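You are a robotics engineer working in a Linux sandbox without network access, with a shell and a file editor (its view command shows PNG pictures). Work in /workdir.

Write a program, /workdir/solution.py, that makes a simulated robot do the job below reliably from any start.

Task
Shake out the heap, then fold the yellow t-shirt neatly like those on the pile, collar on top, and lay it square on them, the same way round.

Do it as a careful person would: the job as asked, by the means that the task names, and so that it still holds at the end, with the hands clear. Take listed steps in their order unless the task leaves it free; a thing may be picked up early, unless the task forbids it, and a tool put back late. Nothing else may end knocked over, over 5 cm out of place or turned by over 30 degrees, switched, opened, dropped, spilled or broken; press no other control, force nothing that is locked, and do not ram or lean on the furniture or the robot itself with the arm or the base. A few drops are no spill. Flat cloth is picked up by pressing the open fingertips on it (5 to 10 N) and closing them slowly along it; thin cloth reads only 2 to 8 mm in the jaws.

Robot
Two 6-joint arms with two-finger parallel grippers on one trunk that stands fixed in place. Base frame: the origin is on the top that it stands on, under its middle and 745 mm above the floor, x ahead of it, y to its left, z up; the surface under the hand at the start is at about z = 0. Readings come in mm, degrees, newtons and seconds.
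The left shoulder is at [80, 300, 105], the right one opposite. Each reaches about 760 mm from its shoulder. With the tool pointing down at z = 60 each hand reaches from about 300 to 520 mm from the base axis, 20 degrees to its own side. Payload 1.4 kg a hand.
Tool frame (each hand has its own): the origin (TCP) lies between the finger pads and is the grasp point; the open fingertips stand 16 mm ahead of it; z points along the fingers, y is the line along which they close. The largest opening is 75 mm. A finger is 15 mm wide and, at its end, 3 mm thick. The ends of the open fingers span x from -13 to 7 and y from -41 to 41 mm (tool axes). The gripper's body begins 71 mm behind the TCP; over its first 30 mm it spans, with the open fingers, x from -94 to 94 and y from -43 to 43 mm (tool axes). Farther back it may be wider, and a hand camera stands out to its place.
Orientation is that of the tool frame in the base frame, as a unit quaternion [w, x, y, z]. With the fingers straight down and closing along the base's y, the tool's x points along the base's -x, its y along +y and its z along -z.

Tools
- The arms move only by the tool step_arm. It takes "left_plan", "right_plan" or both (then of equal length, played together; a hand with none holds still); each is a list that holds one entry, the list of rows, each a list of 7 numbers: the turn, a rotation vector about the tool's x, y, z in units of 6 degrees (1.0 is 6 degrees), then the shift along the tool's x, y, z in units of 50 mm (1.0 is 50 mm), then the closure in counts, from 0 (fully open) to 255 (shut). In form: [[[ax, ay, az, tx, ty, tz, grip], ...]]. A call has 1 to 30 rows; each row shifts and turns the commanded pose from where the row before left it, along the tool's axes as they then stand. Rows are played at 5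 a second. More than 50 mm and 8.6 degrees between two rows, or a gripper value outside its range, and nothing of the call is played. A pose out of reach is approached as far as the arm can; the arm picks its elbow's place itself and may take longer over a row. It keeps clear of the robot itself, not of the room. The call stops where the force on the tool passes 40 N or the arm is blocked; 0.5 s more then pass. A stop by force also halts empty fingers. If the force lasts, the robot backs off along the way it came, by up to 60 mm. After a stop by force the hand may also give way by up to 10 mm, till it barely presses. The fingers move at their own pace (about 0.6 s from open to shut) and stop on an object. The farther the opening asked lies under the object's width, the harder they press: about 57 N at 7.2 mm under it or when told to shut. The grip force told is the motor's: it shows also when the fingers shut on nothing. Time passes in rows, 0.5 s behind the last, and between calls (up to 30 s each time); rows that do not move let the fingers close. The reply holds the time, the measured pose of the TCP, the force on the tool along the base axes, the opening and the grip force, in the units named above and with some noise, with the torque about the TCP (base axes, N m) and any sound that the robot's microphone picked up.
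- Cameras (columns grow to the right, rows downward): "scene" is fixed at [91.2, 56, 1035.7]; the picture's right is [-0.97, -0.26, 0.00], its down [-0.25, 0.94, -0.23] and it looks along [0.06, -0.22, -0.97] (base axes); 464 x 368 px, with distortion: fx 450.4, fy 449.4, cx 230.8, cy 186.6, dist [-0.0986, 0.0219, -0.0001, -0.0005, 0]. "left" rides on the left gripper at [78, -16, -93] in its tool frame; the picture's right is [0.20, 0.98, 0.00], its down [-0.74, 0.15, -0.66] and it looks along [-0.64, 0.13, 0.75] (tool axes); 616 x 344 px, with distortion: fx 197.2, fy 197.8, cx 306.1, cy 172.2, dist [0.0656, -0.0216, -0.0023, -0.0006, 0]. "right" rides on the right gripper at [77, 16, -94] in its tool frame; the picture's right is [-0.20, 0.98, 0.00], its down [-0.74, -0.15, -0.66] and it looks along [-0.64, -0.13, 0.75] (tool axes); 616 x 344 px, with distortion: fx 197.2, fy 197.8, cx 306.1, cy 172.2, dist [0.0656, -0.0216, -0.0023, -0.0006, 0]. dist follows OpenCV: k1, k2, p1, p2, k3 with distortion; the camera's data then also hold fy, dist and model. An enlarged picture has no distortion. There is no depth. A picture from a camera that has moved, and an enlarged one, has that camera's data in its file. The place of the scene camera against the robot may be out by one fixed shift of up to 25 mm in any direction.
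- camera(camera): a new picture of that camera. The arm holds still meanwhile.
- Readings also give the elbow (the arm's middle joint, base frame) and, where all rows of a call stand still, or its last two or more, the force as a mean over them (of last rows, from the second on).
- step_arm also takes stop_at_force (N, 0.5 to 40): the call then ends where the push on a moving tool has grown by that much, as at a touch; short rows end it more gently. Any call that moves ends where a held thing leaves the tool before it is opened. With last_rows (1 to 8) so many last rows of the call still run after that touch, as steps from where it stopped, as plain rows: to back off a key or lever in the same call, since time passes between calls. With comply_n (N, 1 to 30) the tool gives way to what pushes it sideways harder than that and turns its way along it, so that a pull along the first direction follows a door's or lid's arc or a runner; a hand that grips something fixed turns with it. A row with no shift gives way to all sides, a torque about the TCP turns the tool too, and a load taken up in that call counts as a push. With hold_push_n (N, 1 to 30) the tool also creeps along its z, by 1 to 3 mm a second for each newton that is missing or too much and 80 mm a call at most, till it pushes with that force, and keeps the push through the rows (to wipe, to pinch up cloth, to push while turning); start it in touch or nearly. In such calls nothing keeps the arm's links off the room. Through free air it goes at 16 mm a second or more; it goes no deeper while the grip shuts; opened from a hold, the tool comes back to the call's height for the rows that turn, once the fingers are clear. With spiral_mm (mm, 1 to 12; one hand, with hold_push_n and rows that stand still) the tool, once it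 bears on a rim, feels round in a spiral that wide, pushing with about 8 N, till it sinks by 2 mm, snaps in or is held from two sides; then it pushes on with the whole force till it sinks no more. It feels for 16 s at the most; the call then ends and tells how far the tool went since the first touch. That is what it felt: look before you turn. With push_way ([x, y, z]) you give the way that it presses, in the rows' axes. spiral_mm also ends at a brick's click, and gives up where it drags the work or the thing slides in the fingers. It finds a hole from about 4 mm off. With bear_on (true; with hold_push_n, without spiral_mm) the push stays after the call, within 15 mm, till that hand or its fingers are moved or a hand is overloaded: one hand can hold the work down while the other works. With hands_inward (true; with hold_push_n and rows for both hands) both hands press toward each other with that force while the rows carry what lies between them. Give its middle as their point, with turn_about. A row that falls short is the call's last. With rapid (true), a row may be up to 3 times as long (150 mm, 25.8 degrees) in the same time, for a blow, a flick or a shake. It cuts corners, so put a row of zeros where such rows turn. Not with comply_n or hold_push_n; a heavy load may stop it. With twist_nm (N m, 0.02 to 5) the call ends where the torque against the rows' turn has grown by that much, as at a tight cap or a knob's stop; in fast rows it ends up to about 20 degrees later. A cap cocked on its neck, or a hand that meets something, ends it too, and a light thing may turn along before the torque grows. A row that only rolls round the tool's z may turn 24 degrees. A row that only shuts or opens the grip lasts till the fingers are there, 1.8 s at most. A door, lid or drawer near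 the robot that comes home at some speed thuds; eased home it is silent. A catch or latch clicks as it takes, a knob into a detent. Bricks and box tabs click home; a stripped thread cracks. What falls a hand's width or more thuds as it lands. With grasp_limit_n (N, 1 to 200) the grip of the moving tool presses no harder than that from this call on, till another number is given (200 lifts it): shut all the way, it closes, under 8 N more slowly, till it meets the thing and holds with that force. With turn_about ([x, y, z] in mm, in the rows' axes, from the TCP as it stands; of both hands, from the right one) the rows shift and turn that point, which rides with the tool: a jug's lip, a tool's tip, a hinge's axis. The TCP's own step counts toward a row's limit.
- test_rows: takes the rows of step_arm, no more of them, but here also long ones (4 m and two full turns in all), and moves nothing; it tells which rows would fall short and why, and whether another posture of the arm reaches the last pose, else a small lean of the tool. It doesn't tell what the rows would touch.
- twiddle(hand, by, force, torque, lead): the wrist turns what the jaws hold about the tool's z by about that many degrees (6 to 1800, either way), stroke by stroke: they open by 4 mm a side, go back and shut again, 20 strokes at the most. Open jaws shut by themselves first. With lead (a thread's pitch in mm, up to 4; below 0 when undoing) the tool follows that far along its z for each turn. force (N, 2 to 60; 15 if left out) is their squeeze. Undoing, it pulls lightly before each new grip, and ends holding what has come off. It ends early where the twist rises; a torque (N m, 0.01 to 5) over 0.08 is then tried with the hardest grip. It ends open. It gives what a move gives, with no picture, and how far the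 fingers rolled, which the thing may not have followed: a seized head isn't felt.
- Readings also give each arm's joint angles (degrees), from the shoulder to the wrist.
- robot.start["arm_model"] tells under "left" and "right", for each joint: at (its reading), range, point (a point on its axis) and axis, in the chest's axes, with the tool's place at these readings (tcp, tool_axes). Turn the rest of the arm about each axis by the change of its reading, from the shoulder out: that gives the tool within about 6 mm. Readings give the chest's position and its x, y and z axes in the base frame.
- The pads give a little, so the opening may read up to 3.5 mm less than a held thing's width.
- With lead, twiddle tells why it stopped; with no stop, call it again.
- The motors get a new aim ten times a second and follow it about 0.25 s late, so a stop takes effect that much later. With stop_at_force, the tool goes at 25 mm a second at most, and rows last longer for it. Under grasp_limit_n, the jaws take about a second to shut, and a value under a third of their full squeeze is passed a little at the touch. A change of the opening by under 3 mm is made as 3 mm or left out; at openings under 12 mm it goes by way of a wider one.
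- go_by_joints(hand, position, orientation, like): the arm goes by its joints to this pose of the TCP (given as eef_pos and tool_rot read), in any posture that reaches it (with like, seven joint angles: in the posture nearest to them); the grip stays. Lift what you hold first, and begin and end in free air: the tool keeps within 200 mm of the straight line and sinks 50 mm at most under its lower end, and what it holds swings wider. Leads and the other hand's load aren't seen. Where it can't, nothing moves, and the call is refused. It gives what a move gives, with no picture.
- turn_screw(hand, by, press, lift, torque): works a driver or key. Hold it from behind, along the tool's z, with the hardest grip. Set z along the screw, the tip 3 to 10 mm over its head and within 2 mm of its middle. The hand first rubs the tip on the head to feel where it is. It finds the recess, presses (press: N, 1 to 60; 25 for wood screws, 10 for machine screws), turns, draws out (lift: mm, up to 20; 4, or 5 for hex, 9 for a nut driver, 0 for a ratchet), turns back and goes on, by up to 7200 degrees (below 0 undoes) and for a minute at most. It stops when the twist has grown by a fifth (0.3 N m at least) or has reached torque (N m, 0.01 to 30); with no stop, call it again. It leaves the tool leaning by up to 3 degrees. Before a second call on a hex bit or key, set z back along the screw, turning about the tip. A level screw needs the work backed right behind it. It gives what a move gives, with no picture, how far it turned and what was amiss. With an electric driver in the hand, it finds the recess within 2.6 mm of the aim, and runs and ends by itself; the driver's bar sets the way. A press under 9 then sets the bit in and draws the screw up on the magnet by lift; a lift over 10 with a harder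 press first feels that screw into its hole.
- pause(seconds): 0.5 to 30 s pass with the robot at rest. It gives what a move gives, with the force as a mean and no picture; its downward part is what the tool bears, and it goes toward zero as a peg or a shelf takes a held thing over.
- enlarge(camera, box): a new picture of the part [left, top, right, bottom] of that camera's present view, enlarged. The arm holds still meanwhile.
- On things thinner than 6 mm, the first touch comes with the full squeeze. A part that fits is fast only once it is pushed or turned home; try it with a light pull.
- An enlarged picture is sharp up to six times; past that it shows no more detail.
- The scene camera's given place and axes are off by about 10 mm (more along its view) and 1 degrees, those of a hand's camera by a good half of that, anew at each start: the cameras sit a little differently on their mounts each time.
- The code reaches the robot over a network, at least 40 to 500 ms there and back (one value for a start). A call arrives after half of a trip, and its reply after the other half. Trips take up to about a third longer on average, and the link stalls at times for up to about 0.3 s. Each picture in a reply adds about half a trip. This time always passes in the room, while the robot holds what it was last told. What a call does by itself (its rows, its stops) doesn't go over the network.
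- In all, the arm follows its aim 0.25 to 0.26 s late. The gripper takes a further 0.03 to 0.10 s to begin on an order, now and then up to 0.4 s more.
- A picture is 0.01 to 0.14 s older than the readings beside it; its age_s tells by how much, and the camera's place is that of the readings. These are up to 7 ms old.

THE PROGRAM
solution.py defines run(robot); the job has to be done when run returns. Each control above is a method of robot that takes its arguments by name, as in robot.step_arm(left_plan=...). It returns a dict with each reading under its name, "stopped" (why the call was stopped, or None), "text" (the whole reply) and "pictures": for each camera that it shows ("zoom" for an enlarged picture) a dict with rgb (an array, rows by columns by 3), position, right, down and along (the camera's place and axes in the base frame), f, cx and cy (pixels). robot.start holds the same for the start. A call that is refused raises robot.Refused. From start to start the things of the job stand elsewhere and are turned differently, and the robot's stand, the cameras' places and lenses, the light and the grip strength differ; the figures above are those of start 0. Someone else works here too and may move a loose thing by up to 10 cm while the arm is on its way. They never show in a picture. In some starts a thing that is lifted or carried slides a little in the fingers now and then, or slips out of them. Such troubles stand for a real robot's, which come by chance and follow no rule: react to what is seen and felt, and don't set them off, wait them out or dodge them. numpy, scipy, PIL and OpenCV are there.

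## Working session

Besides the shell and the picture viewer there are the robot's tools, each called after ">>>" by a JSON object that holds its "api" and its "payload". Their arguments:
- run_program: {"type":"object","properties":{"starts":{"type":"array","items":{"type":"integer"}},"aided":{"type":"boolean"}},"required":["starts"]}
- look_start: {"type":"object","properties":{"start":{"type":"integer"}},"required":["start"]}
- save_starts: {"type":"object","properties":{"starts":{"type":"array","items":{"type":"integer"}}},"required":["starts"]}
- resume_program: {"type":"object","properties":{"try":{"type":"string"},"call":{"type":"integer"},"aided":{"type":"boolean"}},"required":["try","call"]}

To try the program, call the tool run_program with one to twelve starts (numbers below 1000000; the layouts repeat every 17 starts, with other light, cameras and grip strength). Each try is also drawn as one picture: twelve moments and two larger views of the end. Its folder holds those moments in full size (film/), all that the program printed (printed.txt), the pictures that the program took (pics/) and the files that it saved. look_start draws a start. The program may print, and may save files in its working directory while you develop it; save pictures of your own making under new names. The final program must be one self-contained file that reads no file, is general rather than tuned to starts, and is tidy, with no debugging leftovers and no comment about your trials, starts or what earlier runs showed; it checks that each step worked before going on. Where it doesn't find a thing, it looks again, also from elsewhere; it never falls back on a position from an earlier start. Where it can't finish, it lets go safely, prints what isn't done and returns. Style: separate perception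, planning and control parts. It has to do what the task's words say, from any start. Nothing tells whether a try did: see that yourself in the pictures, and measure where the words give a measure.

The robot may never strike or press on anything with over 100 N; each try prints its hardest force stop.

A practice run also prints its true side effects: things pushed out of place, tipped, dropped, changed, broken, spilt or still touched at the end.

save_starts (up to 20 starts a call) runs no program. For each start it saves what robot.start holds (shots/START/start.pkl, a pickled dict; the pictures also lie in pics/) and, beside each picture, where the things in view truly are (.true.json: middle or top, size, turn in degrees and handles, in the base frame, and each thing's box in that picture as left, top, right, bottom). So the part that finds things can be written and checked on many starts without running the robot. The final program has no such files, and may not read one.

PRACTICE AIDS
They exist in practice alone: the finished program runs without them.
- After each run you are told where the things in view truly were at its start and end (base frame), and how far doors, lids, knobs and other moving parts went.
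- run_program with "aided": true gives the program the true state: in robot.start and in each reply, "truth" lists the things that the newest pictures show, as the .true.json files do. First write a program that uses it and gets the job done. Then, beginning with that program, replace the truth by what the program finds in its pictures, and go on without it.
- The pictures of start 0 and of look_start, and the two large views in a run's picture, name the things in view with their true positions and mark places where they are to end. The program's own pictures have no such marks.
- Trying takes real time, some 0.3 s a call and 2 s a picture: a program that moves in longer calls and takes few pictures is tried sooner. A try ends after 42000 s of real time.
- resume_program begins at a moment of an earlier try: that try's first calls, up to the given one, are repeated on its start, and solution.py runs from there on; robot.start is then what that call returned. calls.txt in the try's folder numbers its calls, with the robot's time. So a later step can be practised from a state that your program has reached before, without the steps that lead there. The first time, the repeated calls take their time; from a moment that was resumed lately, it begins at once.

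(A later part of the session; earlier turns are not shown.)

View /workdir/tmp/a.png

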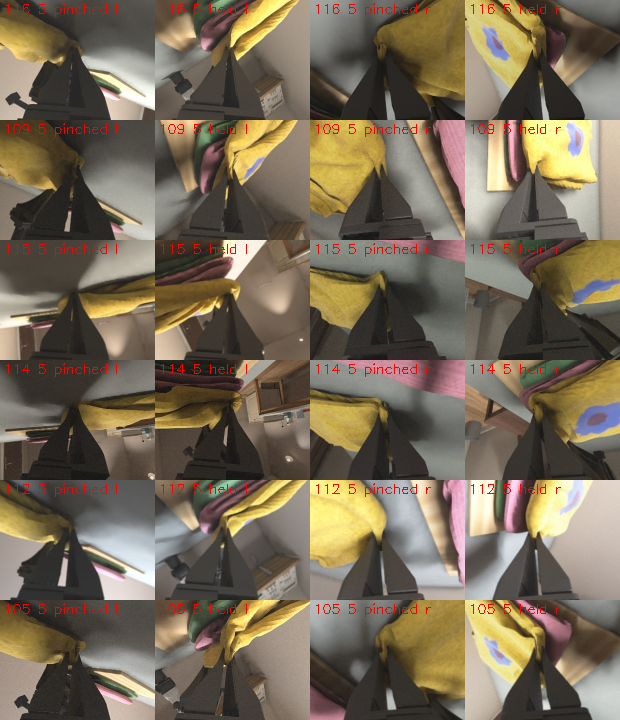

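```bash
cd /workdir/tmp; cat ed.py; cat dry.sh; cat fake.py | head -60; cat build.py; sed -n 140,340p ../src/c_reach.py
```

```text
def sub(f,a,b):
    f='/workdir/src/'+f+'.py'; s=open(f).read(); assert s.count(a)==1,(f,a,s.count(a)); open(f,'w').write(s.replace(a,b))
def part(f,a,b,new):
    f='/workdir/src/'+f+'.py'; s=open(f).read(); i=s.index(a); j=s.index(b,i) if b else len(s); open(f,'w').write(s[:i]+new+s[j:])
cd /workdir; a=("$@"); n=$(( (${#a[@]}+1)/2 )); (python tmp/fake.py ${a[@]:0:n} > tmp/o1.txt 2>&1 & python tmp/fake.py ${a[@]:n} > tmp/o2.txt 2>&1; wait); cat tmp/o1.txt tmp/o2.txt | cut -c1-330
for s in "$@"; do grep -v "lies folded\|^ *$" tmp/f_start$s/out.txt | sed "s/^/$s /" | cut -c1-200; done
import sys,os,pickle,json,time,importlib.util,numpy as np
from scipy.spatial.transform import Rotation
class Fake:
    class Refused(Exception): pass
    def __init__(s,n):
        n=n if os.path.exists(f'/workdir/shots/{n}') else n%17
        s.start=pickle.load(open(f'/workdir/shots/{n}/start.pkl','rb')); s.start['truth']=json.load(open(f'/workdir/shots/{n}/pics/000_scene.true.json'))['things']; s.r=dict(s.start); s.r['text']=''
    def step_arm(s,rapid=False,**kw):
        s.r=dict(s.r); s.r['pictures']={}; s.r['stopped']=None
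        for h in ('left','right'):
            if h+'_plan' not in kw: continue
            p=np.array(s.r[h+'_eef_pos']);R=Rotation.from_quat(s.r[h+'_tool_rot'],scalar_first=True); rows=np.array(kw[h+'_plan'][0]); assert len(rows)<=30
            for w in rows:
                assert np.linalg.norm(w[:3])*6<=8.6*(3 if rapid else 1) and np.linalg.norm(w[3:6])<=(3 if rapid else 1),w
                p=p+R.apply(w[3:6]*50);R=R*Rotation.from_rotvec(w[:3]*6,degrees=True)
            if 'stop_at_force' in kw and (p+R.apply([0,0,16]))[2]<0: p[2]-=(p+R.apply([0,0,16]))[2]-1; s.r['stopped']='stopped in row 3'
            s.r[h+'_eef_pos']=p.tolist();s.r[h+'_tool_rot']=R.as_quat(scalar_first=True).tolist();s.r[h+'_finger_gap']=max(5,round(75*(1-w[6]/255),1))
            s.r[h+'_contact_force']=[0,0,max(0,3*(-(p+R.apply([0,0,16]))[2]))]
        s.r['time_s']=round(s.r['time_s']+0.6+0.2*len(rows),1); return s.r
    def go_by_joints(s,**k): return s.r
    def pause(s,seconds): return s.r
    def camera(s,camera): return dict(text='',stopped=None,truth=s.start['truth'],pictures={camera:s.start['pictures'][camera]})
    def enlarge(s,camera,box): return dict(text='',stopped=None,truth=s.start['truth'],pictures={'zoom':s.start['pictures'][camera]})
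if __name__=='__main__':
    sp=importlib.util.spec_from_file_location('sol','/workdir/solution.py');m=importlib.util.module_from_spec(sp);sp.loader.exec_module(m)
    for n in map(int,sys.argv[1:]):
        d=f'/workdir/tmp/f_start{n}';os.system('rm -rf '+d);os.makedirs(d,exist_ok=True);os.chdir(d);f=Fake(n);t=time.time()
        so=sys.stdout;sys.stdout=open('out.txt','w');m.run(f);sys.stdout=so
        L=open('log.txt').read(); print(n,'sim',f.r['time_s'],'cpu',round(time.time()-t,1),[l.strip()[:110] for l in L.strip().split('\n') if 'solution.py' in l or 'Error' in l or 'etback' in l])
# build.py [out] -> one tidy file
import re,sys
order='a_head b_sight g_shirt c_reach d_calib i_plans e_arms f_station h_moves j_job'.split()
parts=[]
for m in order:
    L=[l for l in open(f'/workdir/src/{m}.py').read().split('\n') if not l.endswith('# DEV') and not re.match(r'from [a-z]_\w+ import \*',l)]
    parts.append('\n'.join(L).strip('\n'))
s='\n\n\n'.join(parts)+'\n'
assert 'V[' not in s and 'DEV' not in s and '.note(' not in s
compile(s,'solution','exec'); open(sys.argv[1] if len(sys.argv)>1 else '/workdir/tmp/built.py','w').write(s); print(s.count('\n'),'lines; longest',max(map(len,s.split('\n'))))
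    def __init__(self):
        self.open_side, self.pile = 0.0, None
        self.offsets = {hand: np.zeros(6) for hand in SIDE}

    def clearance(self, hand, balls):
        x, y, z = balls[..., 0], balls[..., 1], balls[..., 2]
        aside = np.where(y * self.open_side > 0, 0.0, abs(y)) + BALL_RADII
        room = np.minimum.reduce([
            self.FRONT - x - BALL_RADII, x - BALL_RADII - self.BACK, self.FLANK - aside,
            np.maximum(self.EAVES - aside, self.HEADROOM - z), np.hypot(x, y) - BALL_RADII - 35.0, z - BALL_RADII + 8.0])
        if self.pile:
            beside = np.maximum(abs(self.pile.local(balls[..., :2]) - FOLDED_MIDDLE) - FOLDED_SIZE / 2, 0)
            room = np.minimum(room, np.hypot(np.linalg.norm(beside, axis=-1), np.maximum(z - PILE_TOP, 0)) - BALL_RADII + 4.0)
        grip = balls[..., HAND_BALLS, :]
        x, y, z = grip[..., 0], grip[..., 1], grip[..., 2]
        base = np.array([*foot(hand), 105.0])
        upper = balls[..., :1, :] - base
        share = np.clip(((grip - base) * upper).sum(-1) / (upper**2).sum(-1), 0, 1)
        beyond_plate = np.maximum(abs(np.stack([x, abs(y), z], -1) - [60.0, 300.0, 0.0]) - [36.0, 100.0, 20.0], 0)
        own = np.minimum.reduce([
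            np.linalg.norm(grip - base - share[..., None] * upper, axis=-1) - 72.0,
            np.hypot(np.hypot(x - 60.0, abs(y) - 300.0), np.maximum(z - 105.0, 0)) - 76.0,
            np.linalg.norm(beyond_plate, axis=-1) - 38.0,
            np.hypot(np.maximum(np.hypot(x, y) - 55.0, 0), np.maximum(z - 30.0, 0)) - 35.0]) - HAND_RADII
        return np.minimum(room.min(-1), own.min(-1))

    def strain(self, hand, poses, other=None):
        """0 where a pose is comfortable, 1 at the edge of what is allowed, and more beyond it."""
        angles, room = joint_angles(hand, poses[..., :3], tool_axes(poses))
        motors = np.degrees(angles - self.offsets[hand])
        room = np.minimum(room, np.minimum(motors - JOINT_LIMITS[0], JOINT_LIMITS[1] - motors).min(-1))
        balls = linkage(hand, angles)[2]
        gap = self.clearance(hand, balls)
        if other is not None:
            centres, radii = other
            square = ((balls**2).sum(-1)[..., None] + (centres**2).sum(-1)[..., None, :]
                      - 2 * balls @ np.swapaxes(centres, -1, -2))
            between = np.sqrt(np.maximum(square, 0)) - BALL_RADII[:, None] - radii
            gap = np.minimum(gap, between.min((-1, -2)) - ARM_GAP)
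        return np.maximum(np.maximum(1 - room / 5.0, 1 - gap / 10.0), 0.0)

    @staticmethod
    def obstacle(hand, poses):
        return linkage(hand, joint_angles(hand, poses[..., :3], tool_axes(poses))[0])[2], BALL_RADII

    def choices(self, hand, tip, spin, slack=(0, 0), cants=(0.0,), lean=(0.0, 0.0), stroke=(0.0, 0.0)):
        """Poses with the fingertips at a point that can also make a stroke along the line of closing.

        Gives pairs of poses, before and after that, and their costs, cheapest first. A cant raises one of the fingers.
        """
        heading = bearing(tip[:2] - foot(hand))
        spins, tilt, cant = np.reshape(np.meshgrid(spin + np.arange(min(slack), max(slack) + 1, 9), range(-52, 45, 8), cants), (3, -1))
        leans = tilt * direction(spins) + cant * direction(spins + 90)
        poses = on_tips(np.c_[np.tile(tip, (len(spins), 1)), spins, leans.T])
        pairs = np.stack([poses, stroked(poses, stroke[0] * obliquity(spins - spin)[:, None], stroke[1]) - 4 * UP], 1)
        strain = self.strain(hand, pairs).max(1)
        cost = (4 * strain**2 + 1.5 * np.minimum(self.strain(hand, pairs[:, 1] + 70 * UP), 1) + ((spins - spin) / 27)**2
                + ((poses[:, 4:] - lean)**2).sum(1) / 40**2 + ((spins - heading) / 110)**2)
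        order = [k for k in np.argsort(cost) if strain[k] < 0.85 and abs(spins[k] - heading) < 160]
        return pairs[order], cost[order]

    def gaps(self, lefts, rights):
        """The gap between the arms for each pose of the left hand with each pose of the right one."""
        others = self.obstacle("right", rights)[0].reshape(-1, 3)
        return np.array([(cdist(balls, others).reshape(len(balls), len(rights), -1) - BALL_RADII[:, None, None] - BALL_RADII)
                         .min((0, 2)) for balls in self.obstacle("left", lefts)[0]])

    def matches(self, choices, now):
        """Ways to pick one pose for each hand with the arms clear of each other, as (cost, poses), cheapest first."""
        both = {hand: choices.get(hand, (np.tile(now[hand], (1, 2, 1)), np.zeros(1))) for hand in SIDE}
        (lefts, left_cost), (rights, right_cost) = both.values()
        if not len(lefts) or not len(rights):
            return []
        gap = np.minimum(*(self.gaps(lefts[:, k], rights[:, k]) for k in (0, 1)))
        cost = np.where(gap > ARM_GAP + 3, left_cost[:, None] + right_cost + np.maximum(2.5 - gap / 20, 0), np.inf)
        best = zip(*np.unravel_index(np.argsort(cost, axis=None)[:40], cost.shape))
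        return [(cost[i, j], {hand: both[hand][0][k, 0] for hand, k in zip(SIDE, (i, j)) if hand in choices})
                for i, j in best if np.isfinite(cost[i, j])]

    def lean_path(self, hand, path, firm, other):
        """Leans the tool along a path as little as is needed; `firm` marks poses to be kept as they are."""
        if self.strain(hand, path, other).max() < 0.7:
            return path
        shape = LEANS.shape[:2]
        effort = (LEANS**2).sum(-1) / 900.0
        steps = [(i, j) for i in (-1, 0, 1) for j in (-1, 0, 1)]
        pinned = np.flatnonzero(firm)
        total, trace = np.zeros(shape), []
        for k, p in enumerate(path):
            trial = np.broadcast_to(p, shape + (6,)).copy()
            trial[..., 4:] += LEANS
            usable = abs(LEANS).max(-1) <= LEAN_STEP * abs(pinned - k).min()
            usable &= (np.linalg.norm(trial[..., 4:], axis=-1) < 112) & (trial[..., 4:] @ unit(p[:2] - foot(hand)) > -45)
            usable |= effort == 0
            strain = self.strain(hand, trial[usable], (other[0][k], other[1]))
            cost = np.full(shape, 1e9)
            cost[usable] = effort[usable] + 10 * strain**2 + 300 * np.maximum(strain - 0.8, 0)
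            padded = np.pad(total, 1, constant_values=1e12)
            options = np.stack([padded[1 + i:1 + i + shape[0], 1 + j:1 + j + shape[1]] + 1.0 * (i * i + j * j)
                                for i, j in steps])
            trace.append(options.argmin(0))
            total = cost + options.min(0)
        node, leans = np.unravel_index(total.argmin(), shape), []
        for came in trace[::-1]:
            leans.append(LEANS[node])
            node = tuple(np.add(node, steps[came[node]]))
        rough, smooth = path.copy(), path.copy()
        rough[:, 4:] += leans[::-1]
        smooth[:, 4:] += ndimage.gaussian_filter1d(np.array(leans[::-1]), 1.2, axis=0, mode="nearest")
        fine = (self.strain(hand, smooth, other) < np.maximum(self.strain(hand, rough, other), 0.8)) & ~firm
        return np.where(fine[:, None], smooth, rough)

    def worst_strain(self, now, paths):
        """The highest strain on the paths, not counting a strain that they start with and ease."""
        worst = 0.0
        for hand, path in paths.items():
            strain = self.strain(hand, path, self.obstacle(OTHER[hand], paths.get(OTHER[hand], now[OTHER[hand]])))
            eased = np.flatnonzero(strain <= 0.9)
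            worst = max(worst, strain[eased[0] if len(eased) else -1:].max(), 2 * (strain.max() - max(strain[0], 0.5)))
        return worst

    def plan(self, now, keys, firm_keys=(), step=16.0):
        """Fine paths through each moving hand's key poses, where the keys lie on them, and their worst strain."""
        keys = {hand: np.vstack([now[hand], *way]) for hand, way in keys.items()}
        counts = np.ceil(np.maximum(spacing(keys, step, step / 2), 1e-3))
        marks = np.r_[0, np.cumsum(counts)].astype(int)
        ticks = np.arange(marks[-1] + 1)
        firm = np.isin(ticks, [0, *marks[1:][list(firm_keys)]])
        paths = {hand: np.tile(now[hand], (len(ticks), 1)) for hand in SIDE}
        for hand, way in keys.items():
            paths[hand] = resample(way, np.interp(ticks, marks, np.arange(len(marks))))
        order = sorted(keys, key=lambda hand: SIDE[hand] * self.open_side)
        for hand in order:
            other = paths[OTHER[hand]]
            first_of_two = len(order) == 2 and hand == order[0]
            obstacle = (other[:, None, :3], np.array([55.0])) if first_of_two else self.obstacle(OTHER[hand], other)
            paths[hand] = self.lean_path(hand, paths[hand], firm, obstacle)
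        if len(order) == 2 and self.worst_strain(now, paths) > 1.0:
            for hand in order:
                paths[hand] = self.lean_path(hand, paths[hand], firm, self.obstacle(OTHER[hand], paths[OTHER[hand]]))
        paths = {hand: paths[hand] for hand in keys}
        return paths, marks, self.worst_strain(now, paths)

    def caution(self, now, paths):
        """For each step of the paths, 0 where the arms are far apart, rising to 1 where they pass closely."""
        left, right = (self.obstacle(hand, paths.get(hand, now[hand][None]))[0] for hand in SIDE)
        gap = (np.linalg.norm(left[:, :, None] - right[:, None], axis=-1) - BALL_RADII[:, None] - BALL_RADII).min((1, 2))
        return np.interp(np.minimum(gap[1:], gap[:-1]), [ARM_GAP + 10, ARM_GAP + 45], [1, 0])

    def rows(self, now, keys, firm_keys, pace, turn_pace):
        """Clear paths with one pose a row, or None. `pace` is in mm a row: one value, or one for each key."""
        for step in (16.0, 7.0):
            paths, marks, strain = self.plan(now, keys, firm_keys, step)
            if strain <= 1.0:
                break
        else:
            return None
        least = self.caution(now, paths) * spacing(paths, 32.0, 10.0)
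        for slowing in (1.0, 0.6, 0.35):
            ticks = [0.0]
            for first, last, speed in zip(marks, marks[1:], np.broadcast_to(pace, len(marks) - 1)):
                part = {hand: path[first:last + 1] for hand, path in paths.items()}
                length = np.r_[0, np.cumsum(np.maximum(spacing(part, speed, turn_pace), least[first:last]) + 1e-9)] / slowing
                ticks += list(first + np.interp(np.linspace(0, length[-1], max(int(length[-1] + 0.95), 1) + 1)[1:],
                                                length, np.arange(len(length))))
            coarse = {hand: resample(path, ticks) for hand, path in paths.items()}
            between = {hand: resample(path, np.arange(0, len(path) - 0.9, 0.25)) for hand, path in coarse.items()}
            if self.worst_strain(now, between) <= 1.1:
                return coarse
        return paths

    def hop(self, now, targets, height, detour):
        keys = {}
        for hand, target in targets.items():
            first, last = (p + max(height - p[2], 0.0) * UP for p in (now[hand], target))
            middle = (first + last) / 2
            middle[:2] += detour * ([420.0, 130.0 * SIDE[hand]] - middle[:2])
            keys[hand] = [first, middle, last, target]
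        fresh = [k for k in range(4) if k == 3 or (detour or k != 1) and any(
            abs(way[k] - (way[3] if k else now[hand])).max() > 1 for hand, way in keys.items())]
        return self.rows(now, {hand: [way[k] for k in fresh] for hand, way in keys.items()}, [-1], 85.0, 20.0)

    def route(self, now, targets, height):
        """Legs that bring empty hands to their targets, together or one after the other, or None."""
        for level, detour in ((height, 0.0), (0.7 * height, 0.0), (height, 1.0), (0.7 * height, 0.7), (0.0, 0.0), (0.0, 0.7)):
            paths = self.hop(now, targets, level, detour)
            if paths is not None:
                return [paths]
        for hand in targets if len(targets) == 2 else ():
            first = self.route(now, {hand: targets[hand]}, height)
            second = first and self.route({**now, hand: targets[hand]}, {OTHER[hand]: targets[OTHER[hand]]}, height)
            if second:
                return first + second
        return None


def spacing(paths, pace, turn_pace):
    """How many rows each step of these simultaneous paths takes."""
    steps = np.array([np.diff(path, axis=0) for path in paths.values()])
    return np.maximum(np.linalg.norm(steps[..., :3], axis=-1) / pace,
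                      np.linalg.norm(steps[..., 3:], axis=-1) / turn_pace).max(0)
```

```bash
cd /workdir; ls; wc -l src/*.py; cat solution.py; diff -rq src tmp/src028
```

```text
pics
runs
shots
solution.py
src
start0
tmp
    65 src/a_head.py
   173 src/b_sight.py
   340 src/c_reach.py
    41 src/ctl0.py
   157 src/d_calib.py
    88 src/dev.py
   118 src/e_arms.py
   191 src/f_station.py
   119 src/g_shirt.py
   205 src/h_moves.py
   485 src/i_plans.py
   250 src/j_job.py
    30 src/kin.py
    38 src/x_ops.py
  2300 total
import sys; sys.path.insert(0,'/workdir/src')
import j_job
from dev import *
@guarded
def run(robot):
    s=start_no()
    j_job.V.update(hangs=6,slope=0.17*(s%17 in (3,6,9,16)))
    j_job.run(robot)
Files src/__pycache__/i_plans.cpython-313.pyc and tmp/src028/__pycache__/i_plans.cpython-313.pyc differ
Files src/__pycache__/j_job.cpython-313.pyc and tmp/src028/__pycache__/j_job.cpython-313.pyc differ
```

```bash
cd /workdir; cat src/a_head.py src/b_sight.py src/g_shirt.py
```

```text
"""Shake out a heaped t-shirt, fold it, and lay it on the pile of folded shirts.

Lengths are in mm and angles in degrees, in the robot's base frame.
"""
import contextlib
import itertools
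import re
from typing import NamedTuple

import cv2
import numpy as np
from scipy import ndimage
from scipy.optimize import least_squares
from scipy.spatial.distance import cdist
from scipy.spatial.transform import Rotation

SIDE = {"left": 1.0, "right": -1.0}
OTHER = {"left": "right", "right": "left"}
V = {}  # DEV


class Setback(Exception):
    """A step did not have the effect that it should have had."""


class NoWay(Setback):
    """A step was not begun, because the arms cannot make it."""


class Missed(Setback):
    """The fingers came up empty, and the cloth lies as before."""


class Slipped(Setback):
    """Cloth has left the fingers that held it."""


class Untidy(Setback):
    """The cloth has not taken the shape that a fold should give it."""


class Bumped(Setback):
    """A move was stopped by force."""


def unit(v):
    v = np.asarray(v, float)
    return v / max(np.linalg.norm(v), 1e-9)


def direction(angle):
    return np.array([np.cos(np.radians(angle)), np.sin(np.radians(angle))])


def bearing(v):
    return float(np.degrees(np.arctan2(v[1], v[0])))


def wrap(angle, period=360.0):
    return (angle + period / 2) % period - period / 2


def turned(points, angle):
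    c, s = direction(angle)
    return np.asarray(points, float) @ np.array([[c, s], [-s, c]])
from a_head import *
# =============================================================================
# Perception: cameras and the map of the table
# =============================================================================


class View:
    """A picture with its camera, whose place is corrected by a turn and a shift."""

    def __init__(self, picture, turn=np.eye(3), shift=np.zeros(3)):
        self.rgb = np.ascontiguousarray(picture["rgb"])
        self.position = turn @ picture["position"] + shift
        self.axes = np.array([picture["right"], picture["down"], picture["along"]]) @ turn.T
        self.focal = np.array([picture["f"], picture.get("fy", picture["f"])])
        self.centre = np.array([picture["cx"], picture["cy"]])
        self.dist = np.array(picture.get("dist", np.zeros(5)), float)
        self.size = np.array(self.rgb.shape[1::-1])
        self.fingertips = None

    def pixels(self, points):
        """Where points show in the picture; those that the camera cannot see lie far outside it."""
        x, y, z = np.moveaxis((np.asarray(points) - self.position) @ self.axes.T, -1, 0)
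        x, y = x / np.maximum(z, 1.0), y / np.maximum(z, 1.0)
        k1, k2, p1, p2, k3 = self.dist
        r2 = x * x + y * y
        scale = 1 + r2 * (k1 + r2 * (k2 + r2 * k3))
        bent = np.stack([x * scale + 2 * p1 * x * y + p2 * (r2 + 2 * x * x),
                         y * scale + 2 * p2 * x * y + p1 * (r2 + 2 * y * y)], -1)
        return np.where(((r2 < 3.2) & (z > 1))[..., None], bent * self.focal + self.centre, -1000.0)

    def clear(self, pixels, margin=0.0):
        """Which pixels lie within the picture, and not on the fingers of the hand that took it."""
        within = ((pixels >= margin) & (pixels <= self.size - 1 - margin)).all(-1)
        if self.fingertips is None:
            return within
        aside, below = np.moveaxis(pixels[..., None, :] - self.fingertips, -1, 0)
        return within & ~((below > -8).any(-1) & (aside * [-1, 1] < 10 + 1.1 * np.maximum(below, 0)).all(-1))

    def shows(self, points, margin=0.0):
        return self.clear(self.pixels(points), margin)

    def rays(self, pixels):
        flat = (np.asarray(pixels, float).reshape(-1, 1, 2) - self.centre) / self.focal
        flat = cv2.undistortPoints(flat, np.eye(3), self.dist).reshape(-1, 2)
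        return flat @ self.axes[:2] + self.axes[2]

    def sample(self, points):
        return cv2.remap(self.rgb, self.pixels(points).astype(np.float32), None, cv2.INTER_LINEAR, borderMode=cv2.BORDER_REPLICATE)


def hue_mask(rgb, hues, saturation, value=45):
    h, s, v = np.moveaxis(cv2.cvtColor(rgb.astype(np.float32), cv2.COLOR_RGB2HSV), -1, 0)
    return ((h - hues[0]) % 360 < (hues[1] - hues[0]) % 360) & (s > saturation) & (v > value)


def yellow(rgb):
    """The yellow cloth; the hue that parts it from wood follows the picture's colour cast."""
    plain = rgb[hue_mask(rgb, (38, 72), 0.47) & (rgb.max(-1) < 252)]
    hue = np.median(cv2.cvtColor(plain[None].astype(np.float32), cv2.COLOR_RGB2HSV)[0, :, 0]) if len(plain) else 47.0
    return hue_mask(rgb, (hue - 7, 80), 0.27)


def pink(rgb):
    red, green, blue = np.moveaxis(rgb / np.maximum(rgb.max(-1, keepdims=True), 1).astype(np.float32), -1, 0)
    return (red + blue - 2 * green > np.interp(rgb.max(-1), [60, 110, 250], [0.6, 0.2, 0.08])) & (blue > green - 0.02)


MAP_ORIGIN, MAP_SHAPE = np.array([-140.0, -900.0]), (840, 1800)


def at_height(points, z):
    return np.insert(np.asarray(points, float), 2, z, axis=-1)


def lookup(image, points):
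    """The values of a map of the table at these points."""
    cells = np.clip(np.round(np.asarray(points)[..., :2] - MAP_ORIGIN), 0, np.subtract(MAP_SHAPE, 1)).astype(int)
    return image[cells[..., 0], cells[..., 1]]


def disk(radius):
    return cv2.getStructuringElement(cv2.MORPH_ELLIPSE, (2 * radius + 1, 2 * radius + 1))


def largest_patch(mask):
    labels, count = ndimage.label(mask)
    return labels == np.bincount(labels.ravel())[1:].argmax() + 1 if count else np.zeros(mask.shape, bool)


def depth_within(mask):
    return cv2.distanceTransform(mask.astype(np.uint8), cv2.DIST_L2, 5)


def without_specks(mask):
    return cv2.morphologyEx(mask.astype(np.uint8), cv2.MORPH_OPEN, disk(2)) > 0


class TableMap:
    """The level z from above, one cell a mm, put together from one camera's views; later views cover earlier ones."""

    def __init__(self, views, z=4.0):
        points = at_height(np.moveaxis(np.indices(MAP_SHAPE), 0, -1) + MAP_ORIGIN, z)
        self.rgb, self.seen = np.zeros(MAP_SHAPE + (3,), np.uint8), np.zeros(MAP_SHAPE, bool)
        for view in views:
            rows, columns = np.nonzero(view.shows(points[::12, ::12], -12))
            if len(rows):
                part = np.s_[12 * rows.min():12 * rows.max() + 12, 12 * columns.min():12 * columns.max() + 12]
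                shown = view.shows(points[part], 1)
                self.rgb[part][shown], self.seen[part][shown] = view.sample(points[part])[shown], True

    def masks(self, colour):
        """What is seen, what is cloth of that colour, and what is blue like the flower printed on it."""
        smooth = cv2.GaussianBlur(self.rgb, (0, 0), 1.0)
        fabric = without_specks(colour(smooth))
        petals = without_specks(hue_mask(smooth, (205, 265), 0.33, 60)) & (depth_within(~fabric) < 45)
        return np.array([self.seen, fabric | petals, without_specks(hue_mask(smooth, (200, 262), 0.2, 60))])


class Patch:
    """The largest patch of a mask on the map: its outline, and how far inside it each cell lies."""

    def __init__(self, mask, seen, name):
        mask = largest_patch(cv2.morphologyEx((mask & seen).astype(np.uint8), cv2.MORPH_CLOSE, disk(2)))
        if mask.sum() < 1500:
            raise Setback(f"the {name} is not in view")
        contour = max(cv2.findContours(mask.astype(np.uint8), cv2.RETR_EXTERNAL, cv2.CHAIN_APPROX_NONE)[0], key=len)
        self.mask = cv2.fillPoly(np.zeros(MAP_SHAPE, np.uint8), [contour], 1) > 0
        self.seen = depth_within(seen) > 4
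        self.outline = contour[:, 0, ::-1] + MAP_ORIGIN
        self.area = float(self.mask.sum())
        self.centre = np.argwhere(self.mask).mean(0) + MAP_ORIGIN
        self.inside = depth_within(self.mask) - depth_within(~self.mask)

    def tips(self, radius):
        """Corners of the outline as (point, outward direction, share of their surroundings that is covered)."""
        around = np.argwhere(disk(radius))[::3] - radius
        covered = lookup(self.mask, self.outline[:, None] + around)
        share = ndimage.gaussian_filter1d(covered.mean(1), 2, mode="wrap")
        hidden = ndimage.maximum_filter1d(~lookup(self.seen, self.outline), radius, mode="wrap")
        sharpest = np.flatnonzero((share == ndimage.minimum_filter1d(share, 45, mode="wrap")) & (share < 0.44) & ~hidden)
        return [(self.outline[k], -unit(around[covered[k]].mean(0)), share[k]) for k in sorted(sharpest, key=share.item)]

    def edge(self, point, outward, breadth=6.0, reach=60.0):
        """Where the outline lies farthest out near a point; the point itself if that is out of view."""
        along, across = turned(self.outline - point, -bearing(outward)).T
        near = np.flatnonzero((abs(along) < reach) & (abs(across) < breadth))
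        if not len(near):
            return point
        found = self.outline[near[along[near] > along[near].max() - 3]].mean(0)
        return found if lookup(self.seen, found) else point


class Cloth(Patch):
    """A shirt of the given colour, and the middle of its print if that shows; later maps fill the gaps of earlier ones."""

    def __init__(self, maps, colour=yellow):
        masks = maps[0].masks(colour)
        self.rgb = maps[0].rgb.copy()  # DEV
        for more in maps[1:]:
            gaps = (depth_within(masks[0]) < 4) & more.seen
            self.rgb[gaps] = more.rgb[gaps]  # DEV
            masks = np.where(gaps, more.masks(colour), masks)
        seen, fabric, blue = masks
        super().__init__(fabric, seen, colour.__name__ + " shirt")
        petals = np.argwhere(largest_patch(blue & self.mask))
        self.flower = petals.mean(0) + MAP_ORIGIN if len(petals) > 1500 else None

    def has_left(self, table):
        """Whether a newer map shows the yellow shirt reaching well beyond this outline."""
        fabric, brightness = table.masks(yellow)[1], table.rgb.max(-1)
        fabric &= brightness > 0.5 * np.median(brightness[fabric | (self.inside > 15)])
        shirt = ndimage.binary_propagation(self.inside > 15, mask=fabric)
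        return (shirt & (self.inside < -12) & self.seen).sum() > 1500
from b_sight import *
# =============================================================================
# Perception: the shirt's shape
# =============================================================================
# Points of a shirt are (u, v): u runs from the hem to the collar, v across from the middle.

LENGTH, HALF_WIDTH = 437.0, 159.0
HALF_OUTLINE = np.array([(0, HALF_WIDTH), (257, HALF_WIDTH), (255, 201), (333, 243), (392, 139), (426, 61), (LENGTH, 50),
                         (426, 28), (423, 0)])
FLOWER, CUFF, EDGE_HEIGHT = np.array([290.0, 0.0]), np.array([300.0, 240.0]), 3.0
# The sides are folded in a little farther than on the pile, since they spread while the shirt is turned over.
SIDE_FOLD, CROSS_FOLD, FOLDED_HEM, PILE_TOP = 86.0, 210.0, 398.0, 50.0
FOLDED_MIDDLE, FOLDED_SIZE = np.array([(CROSS_FOLD + LENGTH) / 2, 0.0]), np.array([LENGTH - CROSS_FOLD, 188.0])


class Frame:
    """A place and a heading on the table."""

    def __init__(self, point, heading, local=(0.0, 0.0)):
        self.origin, self.heading = point - turned(local, heading), float(heading)

    def place(self, points):
        return self.origin + turned(points, self.heading)

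    def local(self, points):
        return turned(np.asarray(points) - self.origin, -self.heading)

    def way(self, local):
        return unit(turned(local, self.heading))


def pattern(sides=(), start=0.0, end=LENGTH, line=SIDE_FOLD):
    """Points round a shirt whose `sides` (1, -1) are folded in, and of which u = `start` to `end` is left."""
    mask = np.zeros((500, 460), np.uint8)
    cv2.fillPoly(mask, [(np.vstack([HALF_OUTLINE, HALF_OUTLINE[::-1] * [1, -1]]) + [10, 250]).astype(np.int32)], 1)
    mask[:, :int(start) + 10] = mask[:, int(end) + 11:] = 0
    for side in sides:
        mask[(np.arange(500) - 250) * side > line] = 0
    return cv2.findContours(mask, cv2.RETR_EXTERNAL, cv2.CHAIN_APPROX_NONE)[0][0][::8, 0] - [10.0, 250.0]


FOLDED = pattern((1, -1), CROSS_FOLD)
PILED = FOLDED_MIDDLE + 0.96 * (pattern((1, -1), CROSS_FOLD, line=FOLDED_SIZE[1] / 2) - FOLDED_MIDDLE)
SKIRT = pattern()[pattern()[:, 0] < 220]


def match(patch, points, guess, shift=80, turn=25, pivot=None):
    """The frame near `guess` that lays a pattern's points on the outline, and the share of them that lie on it."""
    middle = points.mean(0) if pivot is None else pivot
    steps = np.arange(-shift, shift + 1, 10.0)
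    places = guess.place(middle) + np.stack(np.meshgrid(steps, steps), -1).reshape(-1, 2)
    trials = []
    for heading in guess.heading + np.arange(-turn, turn + 1, 5.0):
        laid = places[:, None] + turned(points - middle, heading)
        score = np.where(lookup(patch.seen, laid), np.exp(-(lookup(patch.inside, laid) / 12)**2), 0.5).mean(1)
        trials.append((score.max(), *places[score.argmax()], heading))

    def misses(values):
        cells = Frame(values[:2], values[2], middle).place(shown) - MAP_ORIGIN
        return ndimage.map_coordinates(patch.inside, cells.T, float, order=1, mode="nearest")

    values = np.array(max(trials)[1:])
    shown = points[lookup(patch.seen, Frame(values[:2], values[2], middle).place(points))]
    if len(shown) < len(points) / 4:
        return guess, 0.0
    values = least_squares(misses, values, loss="cauchy", f_scale=6.0, x_scale=[3.0, 3.0, 1.0]).x
    return Frame(values[:2], wrap(values[2]), middle), float((abs(misses(values)) < 10).mean())


def find_skirt(cloth, guess):
    """The frame of a shirt whose hem and lower flanks lie flat, or None."""
    for guess, shift, turn in ((guess, 40, 10), (Frame(cloth.centre, 0.0, SKIRT.mean(0)), 180, 180)):
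        frame, fit = match(cloth, SKIRT, guess, shift, turn)
        if fit > 0.7 and lookup(cloth.inside, frame.place(SKIRT.mean(0))) > 40:
            return frame
    return None


def without_corner(points, side):
    return points[(points[:, 0] > 180) | (points[:, 1] * side < 0)]


def has_corner(cloth, frame, side):
    """Whether the hem's corner on that side lies spread out."""
    return lookup(cloth.inside, frame.place([(22, side * (HALF_WIDTH - 27)), (80, side * (HALF_WIDTH - 21))])).min() > 0


def flat_edge(cloth, frame):
    """Points on the outline of the shirt's lower part, which lies flat, and the outward directions there."""
    outline = ndimage.gaussian_filter1d(cloth.outline, 2, axis=0, mode="wrap")
    (u, v), chosen = frame.local(outline).T, ndimage.minimum_filter1d(lookup(cloth.seen, outline), 20, mode="wrap")
    hem, flank = (abs(u) < 15) & (abs(v) < HALF_WIDTH - 15), (abs(abs(v) - HALF_WIDTH) < 12) & (u > 15) & (u < 160)
    chosen = np.flatnonzero(chosen & (hem | flank))[::6]
    outward = turned(np.where(hem[:, None], [-1, 0], np.sign(v)[:, None] * [0, 1]), frame.heading)
    return at_height(outline[chosen], EDGE_HEIGHT), at_height(outward[chosen], 0.0)


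def patch_in(view, colour, z):
    """The area and the middle of the patch of that colour, taken to lie at height z."""
    try:
        top = Cloth([TableMap([view], z)], colour)
    except Setback:
        return 0.0, None
    return top.area, top.centre


def folded_frame(top, guess=None):
    """The frame of a folded shirt that lies face up, by its outline and its print or a guess, and how well it fits."""
    if top.flower is not None:
        return match(top, PILED, Frame(top.flower, 0.0, FLOWER), 10, 180, FLOWER)
    if guess is None:
        raise Setback("the print of the folded shirt does not show")
    return match(top, PILED, Frame(top.centre, guess.heading, FOLDED_MIDDLE), 20, 30)


def margins(top, pile):
    """By how much a shirt reaches beyond the pile's fold, first flank, collar and second flank."""
    low, high = np.percentile(pile.local(top.outline), [2, 98], axis=0) - np.percentile(PILED, [2, 98], axis=0)
    return np.r_[-low, high]
```

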